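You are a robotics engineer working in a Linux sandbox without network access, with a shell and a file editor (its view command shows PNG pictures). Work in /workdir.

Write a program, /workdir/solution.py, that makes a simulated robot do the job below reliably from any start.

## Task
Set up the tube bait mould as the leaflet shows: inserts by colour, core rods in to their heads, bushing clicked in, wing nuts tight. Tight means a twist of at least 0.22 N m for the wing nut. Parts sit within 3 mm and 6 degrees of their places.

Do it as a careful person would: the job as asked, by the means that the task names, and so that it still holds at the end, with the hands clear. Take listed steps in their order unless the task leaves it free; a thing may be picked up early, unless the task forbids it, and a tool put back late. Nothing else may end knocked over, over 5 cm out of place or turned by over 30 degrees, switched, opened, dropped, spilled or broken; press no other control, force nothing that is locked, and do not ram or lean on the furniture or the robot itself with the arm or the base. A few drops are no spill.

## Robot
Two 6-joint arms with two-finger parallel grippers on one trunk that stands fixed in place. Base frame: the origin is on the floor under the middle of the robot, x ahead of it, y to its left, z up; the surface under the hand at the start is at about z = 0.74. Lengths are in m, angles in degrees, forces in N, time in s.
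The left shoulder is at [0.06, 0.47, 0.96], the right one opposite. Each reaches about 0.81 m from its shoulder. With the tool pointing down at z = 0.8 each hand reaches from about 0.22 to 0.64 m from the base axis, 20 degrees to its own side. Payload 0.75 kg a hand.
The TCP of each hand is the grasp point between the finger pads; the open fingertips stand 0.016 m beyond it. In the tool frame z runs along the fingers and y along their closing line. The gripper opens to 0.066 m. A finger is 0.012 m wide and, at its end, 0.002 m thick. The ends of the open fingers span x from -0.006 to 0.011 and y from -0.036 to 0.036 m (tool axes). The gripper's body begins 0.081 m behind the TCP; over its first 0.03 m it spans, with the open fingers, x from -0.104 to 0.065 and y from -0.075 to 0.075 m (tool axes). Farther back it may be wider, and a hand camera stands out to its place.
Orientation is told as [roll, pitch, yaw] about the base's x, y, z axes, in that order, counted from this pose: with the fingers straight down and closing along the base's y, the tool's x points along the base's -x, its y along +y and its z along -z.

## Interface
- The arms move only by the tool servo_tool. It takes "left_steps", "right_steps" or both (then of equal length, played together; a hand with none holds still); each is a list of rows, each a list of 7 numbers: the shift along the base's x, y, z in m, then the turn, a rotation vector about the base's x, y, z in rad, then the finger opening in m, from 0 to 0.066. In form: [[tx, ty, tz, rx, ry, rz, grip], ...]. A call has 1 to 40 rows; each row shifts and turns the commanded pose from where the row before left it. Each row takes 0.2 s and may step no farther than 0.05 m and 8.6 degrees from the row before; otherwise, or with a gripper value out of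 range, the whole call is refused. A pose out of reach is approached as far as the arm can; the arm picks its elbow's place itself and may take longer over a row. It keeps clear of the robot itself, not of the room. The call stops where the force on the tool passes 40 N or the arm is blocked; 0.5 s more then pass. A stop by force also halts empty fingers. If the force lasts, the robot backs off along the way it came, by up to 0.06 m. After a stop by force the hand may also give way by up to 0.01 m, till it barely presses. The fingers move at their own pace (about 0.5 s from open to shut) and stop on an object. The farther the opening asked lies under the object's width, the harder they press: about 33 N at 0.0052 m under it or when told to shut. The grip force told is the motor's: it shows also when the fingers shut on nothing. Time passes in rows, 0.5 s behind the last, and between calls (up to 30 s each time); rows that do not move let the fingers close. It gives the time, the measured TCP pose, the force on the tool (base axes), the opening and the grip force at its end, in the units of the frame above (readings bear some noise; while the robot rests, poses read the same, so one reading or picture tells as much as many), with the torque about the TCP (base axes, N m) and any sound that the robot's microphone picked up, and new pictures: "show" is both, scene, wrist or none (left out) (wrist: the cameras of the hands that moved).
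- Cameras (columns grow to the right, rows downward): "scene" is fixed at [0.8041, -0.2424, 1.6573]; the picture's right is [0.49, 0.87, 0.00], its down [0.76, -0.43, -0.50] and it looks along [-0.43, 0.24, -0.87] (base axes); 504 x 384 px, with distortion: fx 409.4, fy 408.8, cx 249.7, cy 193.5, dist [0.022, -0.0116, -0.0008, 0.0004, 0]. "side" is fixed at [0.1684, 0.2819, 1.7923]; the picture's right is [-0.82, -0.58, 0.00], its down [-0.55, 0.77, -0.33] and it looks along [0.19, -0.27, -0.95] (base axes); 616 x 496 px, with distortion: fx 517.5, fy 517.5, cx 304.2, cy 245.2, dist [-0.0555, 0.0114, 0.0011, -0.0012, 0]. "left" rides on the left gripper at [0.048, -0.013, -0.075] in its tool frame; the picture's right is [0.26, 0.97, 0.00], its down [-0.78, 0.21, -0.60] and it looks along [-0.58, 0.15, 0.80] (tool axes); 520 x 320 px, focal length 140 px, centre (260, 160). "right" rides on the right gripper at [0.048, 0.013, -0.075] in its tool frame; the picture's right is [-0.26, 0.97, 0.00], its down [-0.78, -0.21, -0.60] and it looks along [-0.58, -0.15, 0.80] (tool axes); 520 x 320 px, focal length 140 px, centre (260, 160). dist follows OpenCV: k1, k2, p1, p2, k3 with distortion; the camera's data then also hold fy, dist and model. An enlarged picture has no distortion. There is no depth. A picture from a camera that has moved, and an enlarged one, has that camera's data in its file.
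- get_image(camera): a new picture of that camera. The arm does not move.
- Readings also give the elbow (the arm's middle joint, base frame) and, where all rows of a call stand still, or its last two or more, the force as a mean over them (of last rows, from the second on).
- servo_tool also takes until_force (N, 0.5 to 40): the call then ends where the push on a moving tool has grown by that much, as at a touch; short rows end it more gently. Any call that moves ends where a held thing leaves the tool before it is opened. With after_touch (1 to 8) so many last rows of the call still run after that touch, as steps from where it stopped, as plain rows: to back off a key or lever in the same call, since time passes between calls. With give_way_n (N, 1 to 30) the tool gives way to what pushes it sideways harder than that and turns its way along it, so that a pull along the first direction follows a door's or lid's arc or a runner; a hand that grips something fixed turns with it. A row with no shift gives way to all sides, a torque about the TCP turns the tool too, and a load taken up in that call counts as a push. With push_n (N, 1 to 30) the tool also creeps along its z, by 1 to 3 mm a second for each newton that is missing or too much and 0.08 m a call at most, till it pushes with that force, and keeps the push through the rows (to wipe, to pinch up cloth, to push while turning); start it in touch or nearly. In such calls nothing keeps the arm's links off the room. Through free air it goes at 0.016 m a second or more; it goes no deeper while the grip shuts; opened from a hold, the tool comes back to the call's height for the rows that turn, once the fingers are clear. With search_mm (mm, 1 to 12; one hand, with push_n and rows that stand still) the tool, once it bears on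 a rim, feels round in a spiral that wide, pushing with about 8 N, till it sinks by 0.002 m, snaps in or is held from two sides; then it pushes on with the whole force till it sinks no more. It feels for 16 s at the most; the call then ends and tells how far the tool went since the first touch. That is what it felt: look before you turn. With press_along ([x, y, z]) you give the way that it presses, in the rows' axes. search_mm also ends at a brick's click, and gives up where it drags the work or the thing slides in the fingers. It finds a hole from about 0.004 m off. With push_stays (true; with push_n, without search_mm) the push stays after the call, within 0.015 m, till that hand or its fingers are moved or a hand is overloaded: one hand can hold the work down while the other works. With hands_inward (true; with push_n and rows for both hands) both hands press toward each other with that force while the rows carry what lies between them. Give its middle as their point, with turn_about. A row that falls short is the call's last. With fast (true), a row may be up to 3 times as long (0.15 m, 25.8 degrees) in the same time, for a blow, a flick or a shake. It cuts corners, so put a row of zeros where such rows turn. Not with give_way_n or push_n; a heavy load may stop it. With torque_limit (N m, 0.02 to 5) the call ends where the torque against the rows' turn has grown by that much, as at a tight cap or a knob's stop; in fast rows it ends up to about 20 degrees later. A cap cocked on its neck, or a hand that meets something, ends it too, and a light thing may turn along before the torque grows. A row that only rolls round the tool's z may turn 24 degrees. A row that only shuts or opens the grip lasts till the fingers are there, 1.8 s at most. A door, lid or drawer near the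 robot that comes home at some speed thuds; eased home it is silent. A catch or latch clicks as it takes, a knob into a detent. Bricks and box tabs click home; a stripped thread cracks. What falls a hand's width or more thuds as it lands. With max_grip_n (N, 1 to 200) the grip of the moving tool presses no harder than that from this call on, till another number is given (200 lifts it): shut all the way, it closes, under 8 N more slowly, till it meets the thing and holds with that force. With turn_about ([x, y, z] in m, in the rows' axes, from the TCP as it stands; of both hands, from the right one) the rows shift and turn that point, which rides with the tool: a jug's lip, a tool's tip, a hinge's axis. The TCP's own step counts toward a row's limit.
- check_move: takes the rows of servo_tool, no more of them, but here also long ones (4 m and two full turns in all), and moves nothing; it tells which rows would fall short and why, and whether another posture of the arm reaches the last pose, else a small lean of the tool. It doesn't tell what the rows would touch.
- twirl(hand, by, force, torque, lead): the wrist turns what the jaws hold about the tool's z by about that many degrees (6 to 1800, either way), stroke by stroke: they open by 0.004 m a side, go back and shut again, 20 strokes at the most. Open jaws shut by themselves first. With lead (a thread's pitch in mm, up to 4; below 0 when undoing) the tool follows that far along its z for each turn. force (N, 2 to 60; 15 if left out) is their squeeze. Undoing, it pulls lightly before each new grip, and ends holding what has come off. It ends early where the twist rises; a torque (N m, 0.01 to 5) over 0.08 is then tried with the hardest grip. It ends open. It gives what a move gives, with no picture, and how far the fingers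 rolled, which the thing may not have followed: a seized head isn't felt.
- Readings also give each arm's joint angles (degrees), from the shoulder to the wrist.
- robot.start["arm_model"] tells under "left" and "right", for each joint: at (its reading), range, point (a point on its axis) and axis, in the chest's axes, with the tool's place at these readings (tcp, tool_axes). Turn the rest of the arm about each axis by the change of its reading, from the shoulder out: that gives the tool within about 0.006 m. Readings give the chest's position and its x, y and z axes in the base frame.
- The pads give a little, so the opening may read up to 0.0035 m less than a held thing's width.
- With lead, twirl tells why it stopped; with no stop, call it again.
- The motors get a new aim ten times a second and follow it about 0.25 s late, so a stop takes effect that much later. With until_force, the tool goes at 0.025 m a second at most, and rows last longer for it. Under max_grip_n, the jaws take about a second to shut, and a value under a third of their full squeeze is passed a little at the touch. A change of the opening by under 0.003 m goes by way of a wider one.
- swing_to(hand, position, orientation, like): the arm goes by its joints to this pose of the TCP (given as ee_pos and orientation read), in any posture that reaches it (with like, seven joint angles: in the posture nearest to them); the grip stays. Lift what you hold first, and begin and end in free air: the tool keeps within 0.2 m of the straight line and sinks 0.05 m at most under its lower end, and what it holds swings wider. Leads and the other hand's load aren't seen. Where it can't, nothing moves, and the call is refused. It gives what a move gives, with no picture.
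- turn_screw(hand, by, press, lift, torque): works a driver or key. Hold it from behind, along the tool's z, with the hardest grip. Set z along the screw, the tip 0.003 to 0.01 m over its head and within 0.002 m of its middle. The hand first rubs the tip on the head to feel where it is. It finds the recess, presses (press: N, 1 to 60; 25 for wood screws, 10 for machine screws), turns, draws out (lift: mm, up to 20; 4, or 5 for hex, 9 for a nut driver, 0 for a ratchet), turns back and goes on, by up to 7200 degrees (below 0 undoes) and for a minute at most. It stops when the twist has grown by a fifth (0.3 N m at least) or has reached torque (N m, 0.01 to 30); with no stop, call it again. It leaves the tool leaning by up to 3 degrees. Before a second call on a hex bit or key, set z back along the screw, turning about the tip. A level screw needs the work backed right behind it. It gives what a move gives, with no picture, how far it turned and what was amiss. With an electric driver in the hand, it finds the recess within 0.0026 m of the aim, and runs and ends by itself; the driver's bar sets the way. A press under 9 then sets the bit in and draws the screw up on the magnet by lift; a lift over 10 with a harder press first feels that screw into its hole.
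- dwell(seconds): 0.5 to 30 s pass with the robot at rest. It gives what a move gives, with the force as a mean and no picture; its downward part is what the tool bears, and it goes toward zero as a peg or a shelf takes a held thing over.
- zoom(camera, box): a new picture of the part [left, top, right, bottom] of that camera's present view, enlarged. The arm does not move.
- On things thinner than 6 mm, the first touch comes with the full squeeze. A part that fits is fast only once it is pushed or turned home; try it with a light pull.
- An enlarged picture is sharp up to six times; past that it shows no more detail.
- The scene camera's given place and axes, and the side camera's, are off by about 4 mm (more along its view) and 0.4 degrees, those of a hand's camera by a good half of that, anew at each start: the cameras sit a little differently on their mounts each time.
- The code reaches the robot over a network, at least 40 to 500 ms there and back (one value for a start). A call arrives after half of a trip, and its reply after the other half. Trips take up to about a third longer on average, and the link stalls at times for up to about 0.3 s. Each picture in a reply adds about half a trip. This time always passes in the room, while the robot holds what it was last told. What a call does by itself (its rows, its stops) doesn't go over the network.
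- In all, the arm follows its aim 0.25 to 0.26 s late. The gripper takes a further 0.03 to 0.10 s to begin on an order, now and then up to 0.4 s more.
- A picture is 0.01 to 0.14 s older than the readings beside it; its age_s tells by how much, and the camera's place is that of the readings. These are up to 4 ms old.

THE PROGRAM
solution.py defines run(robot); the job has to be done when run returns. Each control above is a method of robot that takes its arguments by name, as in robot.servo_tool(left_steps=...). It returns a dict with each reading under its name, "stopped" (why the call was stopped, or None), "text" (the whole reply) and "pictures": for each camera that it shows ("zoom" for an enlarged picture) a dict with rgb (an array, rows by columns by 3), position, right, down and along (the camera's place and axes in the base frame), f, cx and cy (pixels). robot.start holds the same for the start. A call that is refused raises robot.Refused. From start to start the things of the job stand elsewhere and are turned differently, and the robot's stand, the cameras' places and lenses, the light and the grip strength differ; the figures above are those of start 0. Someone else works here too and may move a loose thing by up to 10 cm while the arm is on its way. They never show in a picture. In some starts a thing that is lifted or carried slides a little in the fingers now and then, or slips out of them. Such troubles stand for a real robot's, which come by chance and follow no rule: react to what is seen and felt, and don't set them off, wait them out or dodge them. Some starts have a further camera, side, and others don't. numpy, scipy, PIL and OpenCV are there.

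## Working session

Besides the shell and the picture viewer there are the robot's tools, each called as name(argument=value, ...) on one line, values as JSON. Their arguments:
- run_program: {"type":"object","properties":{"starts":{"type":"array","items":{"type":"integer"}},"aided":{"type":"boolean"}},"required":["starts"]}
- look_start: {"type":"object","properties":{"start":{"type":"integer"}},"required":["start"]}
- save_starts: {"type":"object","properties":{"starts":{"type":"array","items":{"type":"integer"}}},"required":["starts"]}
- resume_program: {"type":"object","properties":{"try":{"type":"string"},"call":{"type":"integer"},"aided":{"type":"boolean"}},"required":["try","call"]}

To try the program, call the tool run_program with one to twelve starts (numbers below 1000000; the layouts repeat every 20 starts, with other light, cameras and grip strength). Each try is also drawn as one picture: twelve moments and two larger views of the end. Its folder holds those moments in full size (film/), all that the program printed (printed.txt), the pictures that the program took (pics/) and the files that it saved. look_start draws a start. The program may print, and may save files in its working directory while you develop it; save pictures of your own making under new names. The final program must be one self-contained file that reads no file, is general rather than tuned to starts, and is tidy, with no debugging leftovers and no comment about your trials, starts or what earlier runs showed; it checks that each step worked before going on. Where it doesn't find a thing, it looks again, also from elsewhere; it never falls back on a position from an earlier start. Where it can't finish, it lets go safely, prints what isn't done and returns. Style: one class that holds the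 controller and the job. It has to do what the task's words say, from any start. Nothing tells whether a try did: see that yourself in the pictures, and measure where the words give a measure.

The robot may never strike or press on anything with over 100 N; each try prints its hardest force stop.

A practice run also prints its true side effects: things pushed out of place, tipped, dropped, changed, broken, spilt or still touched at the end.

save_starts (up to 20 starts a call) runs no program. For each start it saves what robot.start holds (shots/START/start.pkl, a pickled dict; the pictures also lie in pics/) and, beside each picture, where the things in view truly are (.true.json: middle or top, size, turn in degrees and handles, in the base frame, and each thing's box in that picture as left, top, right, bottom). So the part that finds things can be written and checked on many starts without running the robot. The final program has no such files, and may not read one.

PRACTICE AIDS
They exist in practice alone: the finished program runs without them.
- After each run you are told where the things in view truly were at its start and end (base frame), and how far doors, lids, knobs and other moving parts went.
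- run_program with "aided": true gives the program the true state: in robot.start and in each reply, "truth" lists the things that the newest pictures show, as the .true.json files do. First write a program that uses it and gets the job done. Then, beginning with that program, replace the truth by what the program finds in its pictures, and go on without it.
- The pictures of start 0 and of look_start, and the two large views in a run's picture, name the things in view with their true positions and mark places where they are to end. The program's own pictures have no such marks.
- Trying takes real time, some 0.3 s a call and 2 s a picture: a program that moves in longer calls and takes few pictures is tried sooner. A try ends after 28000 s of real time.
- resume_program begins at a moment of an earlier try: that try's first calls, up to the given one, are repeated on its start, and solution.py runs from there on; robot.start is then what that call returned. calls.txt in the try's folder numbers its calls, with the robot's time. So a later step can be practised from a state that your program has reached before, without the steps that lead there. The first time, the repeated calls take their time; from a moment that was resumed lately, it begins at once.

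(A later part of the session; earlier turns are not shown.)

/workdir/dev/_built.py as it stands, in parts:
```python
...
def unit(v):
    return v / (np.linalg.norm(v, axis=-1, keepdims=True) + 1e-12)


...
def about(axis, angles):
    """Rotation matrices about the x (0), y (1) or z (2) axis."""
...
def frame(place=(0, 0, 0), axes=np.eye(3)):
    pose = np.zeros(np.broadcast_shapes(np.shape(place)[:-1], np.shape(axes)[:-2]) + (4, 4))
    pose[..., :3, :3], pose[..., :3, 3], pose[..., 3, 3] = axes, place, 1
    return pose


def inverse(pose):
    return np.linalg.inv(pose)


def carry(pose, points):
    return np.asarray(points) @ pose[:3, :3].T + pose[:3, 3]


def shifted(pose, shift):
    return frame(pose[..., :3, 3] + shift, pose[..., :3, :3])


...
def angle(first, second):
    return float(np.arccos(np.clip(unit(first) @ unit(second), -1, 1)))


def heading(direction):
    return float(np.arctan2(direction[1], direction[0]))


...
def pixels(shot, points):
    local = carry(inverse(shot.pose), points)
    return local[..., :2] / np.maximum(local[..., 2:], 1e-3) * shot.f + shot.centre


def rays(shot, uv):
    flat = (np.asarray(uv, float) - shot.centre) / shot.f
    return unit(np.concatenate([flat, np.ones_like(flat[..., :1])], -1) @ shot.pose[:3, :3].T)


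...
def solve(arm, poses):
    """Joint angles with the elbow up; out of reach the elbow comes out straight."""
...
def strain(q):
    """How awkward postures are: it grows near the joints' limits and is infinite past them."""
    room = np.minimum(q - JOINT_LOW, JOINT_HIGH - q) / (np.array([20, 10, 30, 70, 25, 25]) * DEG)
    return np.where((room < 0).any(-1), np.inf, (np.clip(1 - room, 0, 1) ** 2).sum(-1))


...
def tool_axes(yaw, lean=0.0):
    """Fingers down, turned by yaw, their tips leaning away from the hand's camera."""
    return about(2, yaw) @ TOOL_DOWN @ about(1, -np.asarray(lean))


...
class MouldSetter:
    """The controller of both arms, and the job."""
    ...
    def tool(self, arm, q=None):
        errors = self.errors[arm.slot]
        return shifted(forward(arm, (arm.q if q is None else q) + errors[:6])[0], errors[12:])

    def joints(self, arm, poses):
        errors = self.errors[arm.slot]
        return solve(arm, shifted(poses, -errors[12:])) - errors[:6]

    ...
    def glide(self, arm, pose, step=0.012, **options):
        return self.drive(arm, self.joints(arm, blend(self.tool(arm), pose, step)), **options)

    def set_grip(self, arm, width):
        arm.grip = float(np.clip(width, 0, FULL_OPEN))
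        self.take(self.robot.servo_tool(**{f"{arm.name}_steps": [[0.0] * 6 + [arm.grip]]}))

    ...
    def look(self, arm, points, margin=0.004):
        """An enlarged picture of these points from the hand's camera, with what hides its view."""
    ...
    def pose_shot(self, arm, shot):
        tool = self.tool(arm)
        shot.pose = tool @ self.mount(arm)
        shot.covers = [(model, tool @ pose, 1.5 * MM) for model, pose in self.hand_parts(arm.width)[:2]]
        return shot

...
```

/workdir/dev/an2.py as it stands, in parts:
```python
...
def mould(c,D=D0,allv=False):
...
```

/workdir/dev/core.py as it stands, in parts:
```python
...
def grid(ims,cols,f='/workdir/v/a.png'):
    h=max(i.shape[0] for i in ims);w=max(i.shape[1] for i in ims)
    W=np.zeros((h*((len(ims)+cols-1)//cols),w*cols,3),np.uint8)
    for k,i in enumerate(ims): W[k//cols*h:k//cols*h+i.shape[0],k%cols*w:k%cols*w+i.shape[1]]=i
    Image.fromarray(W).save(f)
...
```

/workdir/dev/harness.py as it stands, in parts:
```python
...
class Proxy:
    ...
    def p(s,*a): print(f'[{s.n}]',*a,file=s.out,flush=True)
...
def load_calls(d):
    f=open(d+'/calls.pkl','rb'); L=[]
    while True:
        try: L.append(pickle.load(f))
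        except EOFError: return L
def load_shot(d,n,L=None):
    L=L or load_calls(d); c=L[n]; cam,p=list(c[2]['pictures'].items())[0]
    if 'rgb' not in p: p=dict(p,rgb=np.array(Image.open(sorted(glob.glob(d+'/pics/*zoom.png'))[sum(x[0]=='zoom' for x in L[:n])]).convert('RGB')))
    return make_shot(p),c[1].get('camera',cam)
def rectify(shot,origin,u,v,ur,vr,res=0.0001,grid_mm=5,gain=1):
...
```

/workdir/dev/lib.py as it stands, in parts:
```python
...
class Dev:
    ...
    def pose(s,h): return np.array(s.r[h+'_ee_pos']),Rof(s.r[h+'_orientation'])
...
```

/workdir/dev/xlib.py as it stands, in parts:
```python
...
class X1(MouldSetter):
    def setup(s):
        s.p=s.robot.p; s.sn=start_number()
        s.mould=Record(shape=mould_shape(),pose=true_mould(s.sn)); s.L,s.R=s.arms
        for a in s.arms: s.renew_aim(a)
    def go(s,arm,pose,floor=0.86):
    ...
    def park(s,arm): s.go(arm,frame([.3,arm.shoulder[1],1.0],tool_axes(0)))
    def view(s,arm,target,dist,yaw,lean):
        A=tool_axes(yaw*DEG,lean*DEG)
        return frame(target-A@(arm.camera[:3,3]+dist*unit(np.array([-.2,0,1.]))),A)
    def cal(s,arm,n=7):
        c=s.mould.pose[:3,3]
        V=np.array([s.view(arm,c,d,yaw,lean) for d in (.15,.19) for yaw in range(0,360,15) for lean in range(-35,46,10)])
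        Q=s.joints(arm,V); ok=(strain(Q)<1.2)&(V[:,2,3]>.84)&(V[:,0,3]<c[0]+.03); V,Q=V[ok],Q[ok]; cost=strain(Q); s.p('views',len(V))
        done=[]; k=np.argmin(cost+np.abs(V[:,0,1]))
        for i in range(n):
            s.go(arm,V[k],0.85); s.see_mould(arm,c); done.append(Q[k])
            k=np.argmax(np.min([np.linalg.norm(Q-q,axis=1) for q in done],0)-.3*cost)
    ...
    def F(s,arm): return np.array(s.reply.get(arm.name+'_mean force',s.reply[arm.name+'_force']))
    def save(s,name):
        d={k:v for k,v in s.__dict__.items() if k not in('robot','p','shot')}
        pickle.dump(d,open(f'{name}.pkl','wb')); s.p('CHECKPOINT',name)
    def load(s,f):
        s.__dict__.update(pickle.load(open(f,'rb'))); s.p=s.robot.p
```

View /workdir/v/a.png

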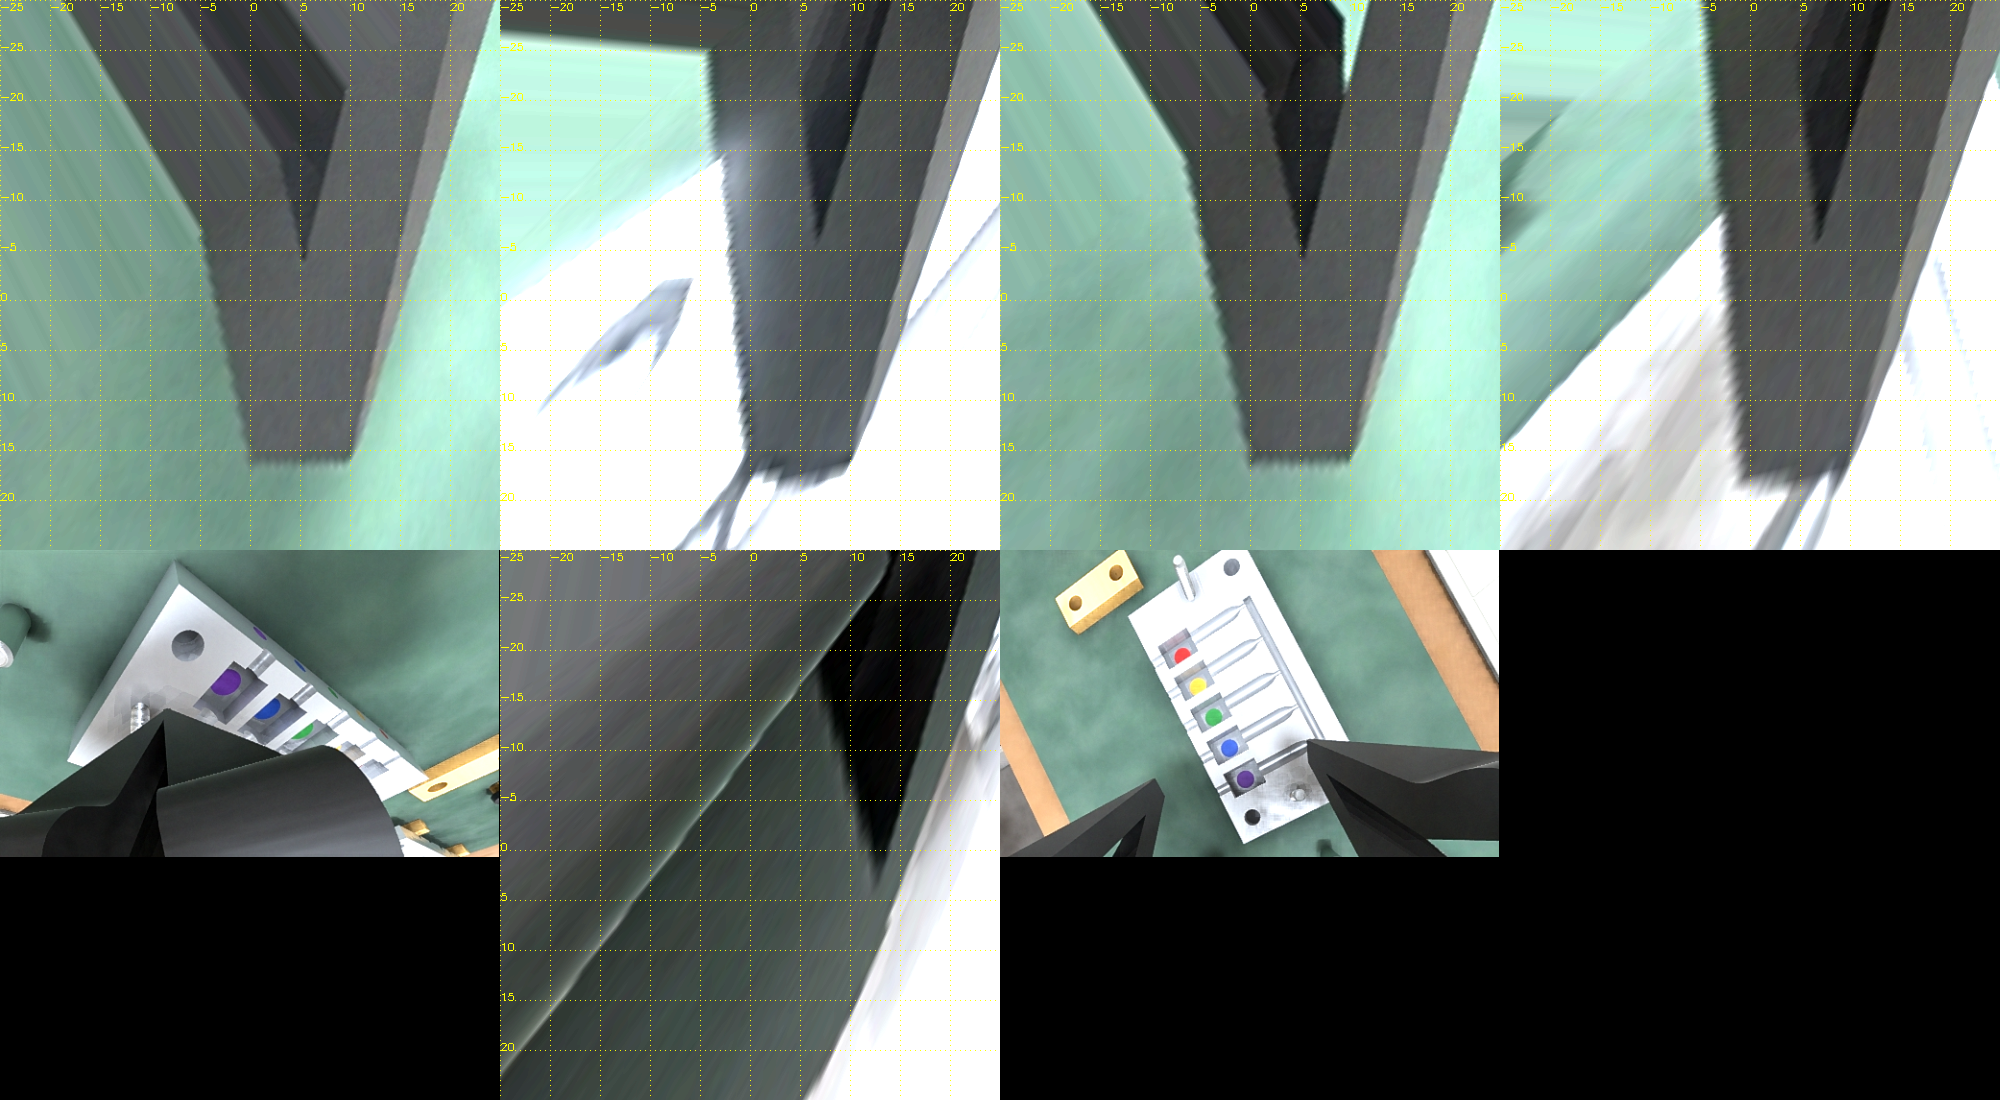

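```bash
cd /workdir && cat > dev/exp.py <<'E'
from xlib import *
def run(robot):
    J=X1(Proxy(robot)); J.setup(); p=J.p; L,R=J.arms
    if J.sn==0:
        J.park(L); J.cal(R); J.save('calR'); a=R
        for w in (.066,.045,.025,.012,0):
            J.set_grip(a,w); J.robot.get_image(camera='right'); p('width',w,a.width)
        spot=np.array([.33,-.15,J.mould.pose[2,3]-.025])
        for yaw,lean,side in ((30,0,0),(30,15,0),(30,30,0),(30,45,0),(30,-15,0),(180,-15,0),(180,-30,0),(180,-38,0),(120,0,15),(120,0,30),(120,0,45)):
            A=tool_axes(yaw*DEG,lean*DEG)@about(0,side*DEG); T=frame(spot-A@[0,0,.016],A)
            if not np.isfinite(strain(J.joints(a,T))): p('no',yaw,lean,side); continue
            J.go(a,shifted(T,.02*Z),.80); J.glide(a,shifted(T,-.003*Z),.004,free=False)
            t=J.tool(a); p('touch',yaw,lean,side,mm(carry(t,[0,0,.016])-spot),t[2,:3],J.F(a))
        J.go(a,shifted(T,.1*Z))
    else:
        J.park(R); J.cal(L); J.save('calL'); a=L; M=J.mould.pose
        for tag,P in (('nut',carry(M,[-.1,.335,-.005])),('stud',carry(M,[0,.085,.015])),('knob',carry(M,[.05,.29,.015]))):
            for yaw,lean in ((0,0),(0,35),(60,35),(-60,35),(-110,35),(110,35),(30,48)):
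                v=J.view(a,P,.115,yaw,lean)
                if not np.isfinite(strain(J.joints(a,v))) or v[2,3]<P[2]+.025: p('no',tag,yaw,lean); continue
                J.go(a,v,.87); J.look(a,P+np.array([[0,0,0.]]),.03 if tag!='knob' else .06); p('shot',tag,yaw,lean)
        J.go(a,shifted(v,.1*Z))
E
```

```text
(no output)
```

run_program(starts=[0,1])

```text
start 0: the program ran to its end; ended at 134 s after 55 calls; force stops 0; side effects: none; picture: runs/011_start0/film.png
truly, at the start (base frame, m): guide pin middle [0.303, -0.042, 0.766], turned -22.0 degrees; guide pin middle [0.489, -0.092, 0.766], turned -31.0 degrees; red skirt insert middle [0.331, -0.245, 0.759], turned -95.0 degrees; core rod middle [0.526, -0.14, 0.765], turned -90.0 degrees; gold skirt insert middle [0.344, -0.3, 0.759], turned -83.0 degrees; core rod middle [0.526, -0.178, 0.765], turned -90.0 degrees; green skirt insert middle [0.43, -0.119, 0.759], turned -153.0 degrees; core rod middle [0.526, -0.216, 0.765], turned -90.0 degrees; blue skirt insert middle [0.415, -0.27, 0.759], turned -90.0 degrees; core rod middle [0.526, -0.254, 0.765], turned -90.0 degrees; purple skirt insert middle [0.407, -0.166, 0.759], turned -25.0 degrees; core rod middle [0.526, -0.292, 0.765], turned -90.0 degrees; tube mould lid middle [0.535, 0.34, 0.784], turned -90.0 degrees; clamp washer middle [0.41, 0.275, 0.761], turned -90.0 degrees; clamp washer middle [0.41, 0.325, 0.761], turned -90.0 degrees; sprue bushing middle [0.385, -0.063, 0.762], turned 37.0 degrees
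truly, at the end (base frame, m): guide pin middle [0.303, -0.042, 0.766], turned -22.0 degrees; guide pin middle [0.489, -0.092, 0.766], turned -31.0 degrees; red skirt insert middle [0.331, -0.245, 0.759], turned -95.0 degrees; core rod middle [0.526, -0.14, 0.765], turned -90.0 degrees; gold skirt insert middle [0.344, -0.3, 0.759], turned -83.0 degrees; core rod middle [0.526, -0.178, 0.765], turned -90.0 degrees; green skirt insert middle [0.43, -0.119, 0.759], turned -153.0 degrees; core rod middle [0.526, -0.216, 0.765], turned -90.0 degrees; blue skirt insert middle [0.415, -0.27, 0.759], turned -90.0 degrees; core rod middle [0.526, -0.254, 0.765], turned -90.0 degrees; purple skirt insert middle [0.455, -0.221, 0.759], turned -21.0 degrees; core rod middle [0.526, -0.292, 0.765], turned -90.0 degrees; tube mould lid middle [0.535, 0.34, 0.784], turned -90.0 degrees; clamp washer middle [0.41, 0.275, 0.761], turned -90.0 degrees; clamp washer middle [0.41, 0.325, 0.761], turned -90.0 degrees; sprue bushing middle [0.385, -0.063, 0.762], turned 37.0 degrees

start 1: the program ran to its end; ended at 227 s after 84 calls; force stops 0; side effects: none; picture: runs/011_start1/film.png
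truly, at the start (base frame, m): guide pin middle [0.537, -0.005, 0.766], turned -32.0 degrees; guide pin middle [0.312, 0.342, 0.766], turned -63.0 degrees; red skirt insert middle [0.379, -0.276, 0.759], turned -136.0 degrees; core rod middle [0.476, -0.19, 0.765], turned -90.0 degrees; gold skirt insert middle [0.394, -0.371, 0.759], turned -54.0 degrees; core rod middle [0.476, -0.228, 0.765], turned -90.0 degrees; green skirt insert middle [0.276, -0.179, 0.759], turned -46.0 degrees; core rod middle [0.476, -0.266, 0.765], turned -90.0 degrees; blue skirt insert middle [0.31, -0.307, 0.759], turned 110.0 degrees; core rod middle [0.476, -0.304, 0.765], turned -90.0 degrees; purple skirt insert middle [0.354, -0.225, 0.759], turned 144.0 degrees; core rod middle [0.476, -0.342, 0.765], turned -90.0 degrees; tube mould lid middle [0.485, 0.29, 0.784], turned -90.0 degrees; clamp washer middle [0.36, 0.225, 0.761], turned -90.0 degrees; clamp washer middle [0.36, 0.275, 0.761], turned -90.0 degrees; sprue bushing middle [0.425, -0.132, 0.762], turned -101.0 degrees
truly, at the end (base frame, m): guide pin middle [0.537, -0.005, 0.766], turned -32.0 degrees; guide pin middle [0.312, 0.342, 0.766], turned -63.0 degrees; red skirt insert middle [0.379, -0.276, 0.759], turned -136.0 degrees; core rod middle [0.476, -0.19, 0.765], turned -90.0 degrees; gold skirt insert middle [0.394, -0.371, 0.759], turned -54.0 degrees; core rod middle [0.476, -0.228, 0.765], turned -90.0 degrees; green skirt insert middle [0.276, -0.179, 0.759], turned -46.0 degrees; core rod middle [0.476, -0.266, 0.765], turned -90.0 degrees; blue skirt insert middle [0.31, -0.307, 0.759], turned 110.0 degrees; core rod middle [0.476, -0.304, 0.765], turned -90.0 degrees; purple skirt insert middle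 [0.354, -0.225, 0.759], turned 144.0 degrees; core rod middle [0.476, -0.342, 0.765], turned -90.0 degrees; tube mould lid middle [0.485, 0.29, 0.784], turned -90.0 degrees; clamp washer middle [0.36, 0.225, 0.761], turned -90.0 degrees; clamp washer middle [0.36, 0.275, 0.761], turned -90.0 degrees; sprue bushing middle [0.425, -0.132, 0.762], turned -101.0 degrees
```

```bash
cd /workdir && grep -v "] go" runs/011_start0/log.txt | cut -c1-200; grep -v "] go" runs/011_start1/log.txt | cut -c1-200
```

```text
[3] views 51
[5] cal 315 [-1.6  0.1  4.2]mm [ 1.13 -0.72 -1.56]deg [-0.1  0.1  0.1  0.7 -0.1 -1.8] [-0.2  0.   0.1]
[8] cal 268 [0.1 0.6 0.1]mm [0.06 0.28 0.14]deg [-0.1  0.1  0.2  0.6 -0.3 -2. ] [-0.5 -0.   0.1]
[10] cal 293 [ 2.7 -1.8 -0.6]mm [-0.55  0.12 -0.4 ]deg [-0.2  0.1 -0.2  1.  -0.1 -2.5] [-0.4  0.8  1.7]
[12] cal 238 [ 0.3 -0.2  0. ]mm [-0.08  0.11  0.02]deg [-0.2 -0.  -0.2  1.  -0.1 -2.6] [-0.5  0.6  2. ]
[15] cal 322 [-0.2  0.5 -0.1]mm [ 0.03 -0.    0.04]deg [-0.2 -0.  -0.2  1.  -0.  -2.6] [-0.5  0.7  2.5]
[17] cal 320 [-0.2 -0.4 -0.3]mm [0.02 0.03 0.02]deg [-0.2  0.  -0.3  1.  -0.  -2.7] [-0.7  0.6  2.8]
[19] cal 330 [-0.3 -0.4  0.1]mm [-0.12  0.05 -0.05]deg [-0.2  0.  -0.3  1.  -0.1 -2.6] [-0.7  0.6  3. ]
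[19] CHECKPOINT calR
[21]     get_image stopped: None | taken
[21] width 0.066 0.0658
[23]     get_image stopped: None | taken
[23] width 0.045 0.0451
[25]     get_image stopped: None | taken
[25] width 0.025 0.0249
[27]     get_image stopped: None | taken
[27] width 0.012 0.0121
[29]     get_image stopped: None | taken
[29] width 0 0.0
[31] touch 30 0 0 [-1.7 -1.2 -0.2] [ 0.0064 -0.0043 -1.    ] [-3.6 -2.8 15. ]
[34] touch 30 15 0 [ 1.1 -1.5  2.2] [-0.2645 -0.0072 -0.9644] [-7.  -9.5 26.9]
[34] no 30 30 0
[37] touch 30 45 0 [2.8 9.6 6.9] [-0.7292  0.014  -0.6842] [-2.1 -2.8 14.6]
[40] touch 30 -15 0 [-0.6 -1.9  0.5] [ 0.2655 -0.0075 -0.9641] [-4.2 -4.4 13.2]
[43] touch 180 -15 0 [0.7 1.3 0.7] [ 0.2616 -0.0068 -0.9652] [-5.5 -6.8 13.2]
[45]     servo_tool stopped: None | right hand out of reach, approached as far as the arm can: row 5 (row 5: the arm would meet the robot's body; short by 0.016 m and 1.0 degrees)
[46]     servo_tool stopped: None | right hand out of reach, approached as far as the arm can: row 1 (row 1: the arm would meet the robot's body; short by 0.01 m and 1.0 degrees)
[46] touch 180 -30 0 [-0.2  0.2 34. ] [ 0.5033 -0.0088 -0.8641] [1.1 2.4 0.7]
[47]     servo_tool stopped: None | right hand out of reach, approached as far as the arm can: row 1 (row 1: the arm would meet the robot's body; short by 0.009 m and 2.0 degrees)
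[48]     servo_tool stopped: None | right hand out of reach, approached as far as the arm can: row 1 (row 1: the arm would meet the robot's body; short by 0.013 m and 1.0 degrees)
[48] touch 180 -38 0 [-0.4 -0.  33.7] [ 0.5033 -0.0073 -0.8641] [1.6 1.9 1.2]
[50] touch 120 0 15 [-0.7 -0.1  0.1] [-0.0014 -0.2599 -0.9656] [-4.5 -6.7 13.1]
[50] no 120 0 30
[53] touch 120 0 45 [-1.   2.4  0.8] [-0.0036 -0.7104 -0.7038] [-3.8 -3.6  9. ]
[3] views 128
[5] cal 235 [-2.4  6.1  3.6]mm [ 1.24  0.75 -0.74]deg [-0.   0.3  0.1  0.5 -1.5 -1.2] [ 0.2 -0.1  0.3]
[8] cal 256 [ 4.2 -2.   3. ]mm [-0.26 -0.17  0.06]deg [-0.2  0.3  0.2  0.7 -1.3 -1.8] [-1.9  0.   0.5]
[10] cal 276 [ 3.2  0.9 -0.6]mm [-0.04 -0.38  0.31]deg [-0.3  0.3 -0.2  0.5 -0.7 -1.9] [-2.1 -0.6  1.8]
[12] cal 240 [-0.4 -0.  -0.3]mm [ 0.04  0.11 -0.03]deg [-0.2  0.4 -0.3  0.5 -0.8 -1.8] [-2.2 -0.7  1.9]
[14] cal 318 [-0.3  0.2 -0.5]mm [-0.13  0.18 -0.09]deg [-0.2  0.5 -0.3  0.5 -0.8 -1.6] [-2.6 -0.8  2.3]
[16] cal 258 [ 0.1 -0.6  0.5]mm [ 0.    0.16 -0.09]deg [-0.2  0.6 -0.5  0.5 -0.8 -1.7] [-2.8 -0.8  2.7]
[19] cal 318 [-0.6 -0.4  0.3]mm [-0.03  0.07 -0.01]deg [-0.2  0.5 -0.4  0.5 -0.8 -1.6] [-2.8 -0.7  3.2]
[19] CHECKPOINT calL
[23] shot nut 0 0
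[26] shot nut 0 35
[29] shot nut 60 35
[32] shot nut -60 35
[35] shot nut -110 35
[39] shot nut 110 35
[42] shot nut 30 48
[45] shot stud 0 0
[48] shot stud 0 35
[51] shot stud 60 35
[54] shot stud -60 35
[57] shot stud -110 35
[57] no stud 110 35
[60] shot stud 30 48
[63] shot knob 0 0
[66] shot knob 0 35
[69] shot knob 60 35
[72] shot knob -60 35
[75] shot knob -110 35
[79] shot knob 110 35
[82] shot knob 30 48
```

```bash
cd /workdir/dev && cat > t6.py <<'E'
from harness import *
d='../runs/011_start1'; L=load_calls(d); S=pickle.load(open(d+'/calL.pkl','rb'))
class R: start=L[0][2]
J=MouldSetter(R); J.__dict__.update(S); arm=J.arms[0]
def get(n):
    s,_=load_shot(d,n,L); arm.q=solve(arm,s.pose@inverse(arm.camera)); return J.pose_shot(arm,s)
NUT=[get(n) for n in (23,26,29,32,35,39,42)]; STUD=[get(n) for n in (45,48,51,54,57,60)]; KNOB=[get(n) for n in (63,66,69,72,75,79,82)]
M=J.mould.pose
if __name__=='__main__':
    print(M)
    grid([s.rgb for s in NUT+STUD[1:4]+KNOB[1:3]],4)
E
python3 t6.py
```

```text
[[ 1.      0.0005  0.      0.4381]
 [-0.0005  1.      0.      0.    ]
 [ 0.      0.      1.      0.7762]
 [ 0.      0.      0.      1.    ]]
```

View /workdir/v/a.png

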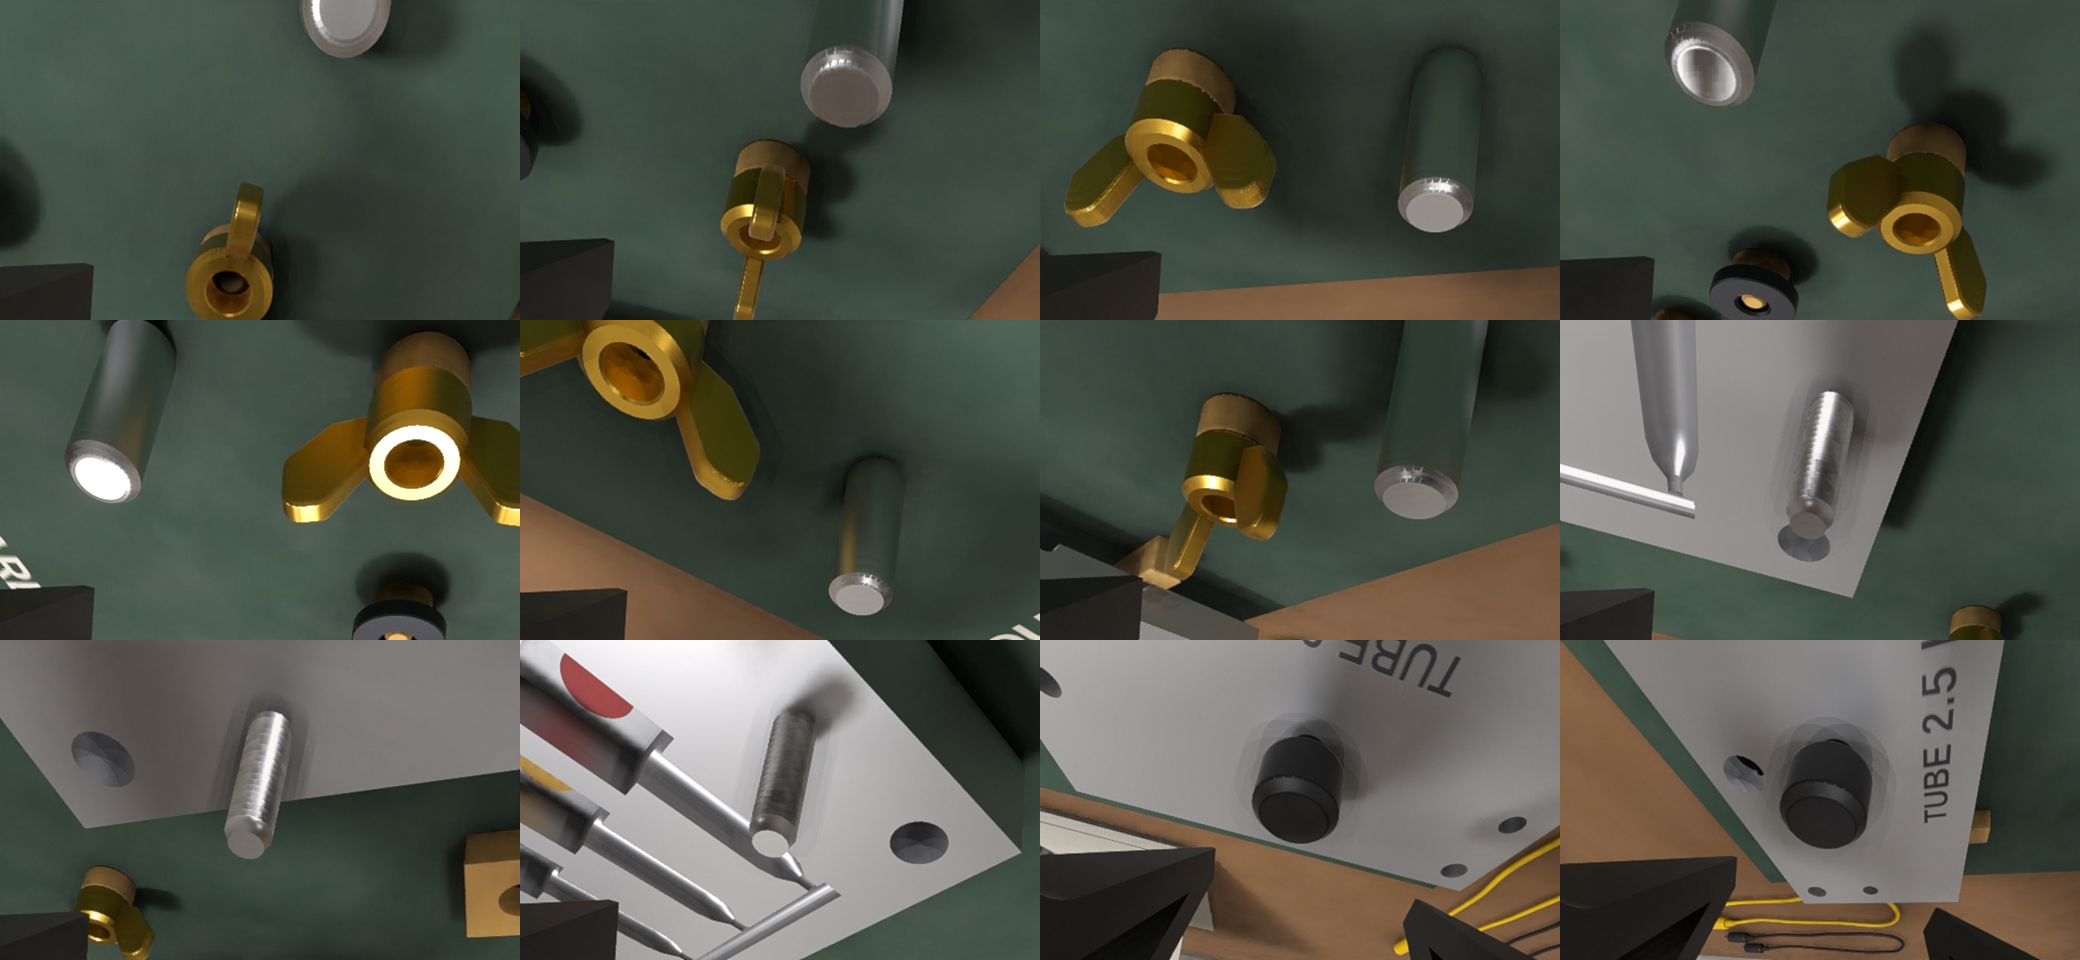

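```bash
cd /workdir/dev && cat > t7.py <<'E'
from t6 import *
def tri(obs):
    A=np.zeros((3,3));b=np.zeros(3)
    for s,uv in obs:
        d=rays(s,uv);P=np.eye(3)-np.outer(d,d);A+=P;b+=P@s.pose[:3,3]
    p=np.linalg.solve(A,b); print(mm(carry(inverse(M),p)),[np.round(pixels(s,p)-uv,1).tolist() for s,uv in obs]); return p
n=tri([(NUT[0],(229,289)),(NUT[2],(131,162)),(NUT[3],(357,229)),(NUT[4],(414,143)),(NUT[5],(113,46))])
st=tri([(STUD[1],(247,206)),(STUD[2],(246,203)),(STUD[3],(251,203))])
k=tri([(KNOB[1],(253,178)),(KNOB[2],(268,183))])
w=tri([(NUT[2],(45,215)),(NUT[3],(407,316)),(NUT[4],(517,195))])
w2=tri([(NUT[2],(212,200)),(NUT[3],(290,225)),(NUT[4],(305,194)),(NUT[5],(208,170))])
u=unit((w-w2)*(1,1,0)); print(heading(u)/DEG); v=np.cross(Z,u)
ims=[]
for s in (NUT[2],NUT[3],NUT[4]):
    side=np.sign((s.pose[:3,3]-n)@v)
    ims.append(rectify(s,n+v*side*.0015,u,-Z,(-25,25),(-20,25),gain=1.6))
ims.append(rectify(NUT[4],n,u,v,(-25,25),(-20,25),gain=1.2))
for s,c,R in ((STUD[2],st,12),(STUD[3],st,12),(KNOB[2],k,25),(KNOB[6],k,25)):
    e=unit((s.pose[:3,3]-c)*(1,1,0)); ims.append(rectify(s,c,np.cross(Z,e),-Z,(-25,25),(-8,42),gain=1 if R==12 else 2.5)); print('elev',90-angle(s.pose[:3,3]-c,Z)/DEG)
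grid(ims,4)
E
python3 t7.py
```

```text
[-75.  334.6  -8.3] [[-2.0, 3.2], [2.2, -1.8], [-1.1, -1.8], [1.4, 0.3], [-0.1, 3.8]]
[ 0.  84.8 24.7] [[1.5, -0.9], [-0.5, -0.4], [-0.4, 1.5]]
[ 44.8 289.3  27.2] [[-0.3, -2.1], [-1.1, 1.8]]
[-58.6 334.8   2.4] [[1.1, 2.7], [-3.2, -3.2], [5.2, 1.4]]
[-92.2 335.2   2.7] [[-5.3, 0.3], [-4.2, -2.9], [-4.6, -2.2], [-5.1, -0.4]]
-0.8128784960901967
elev 41.5846147122924
elev 40.79633704813905
elev 41.36866351129964
elev 27.06954054696098
```

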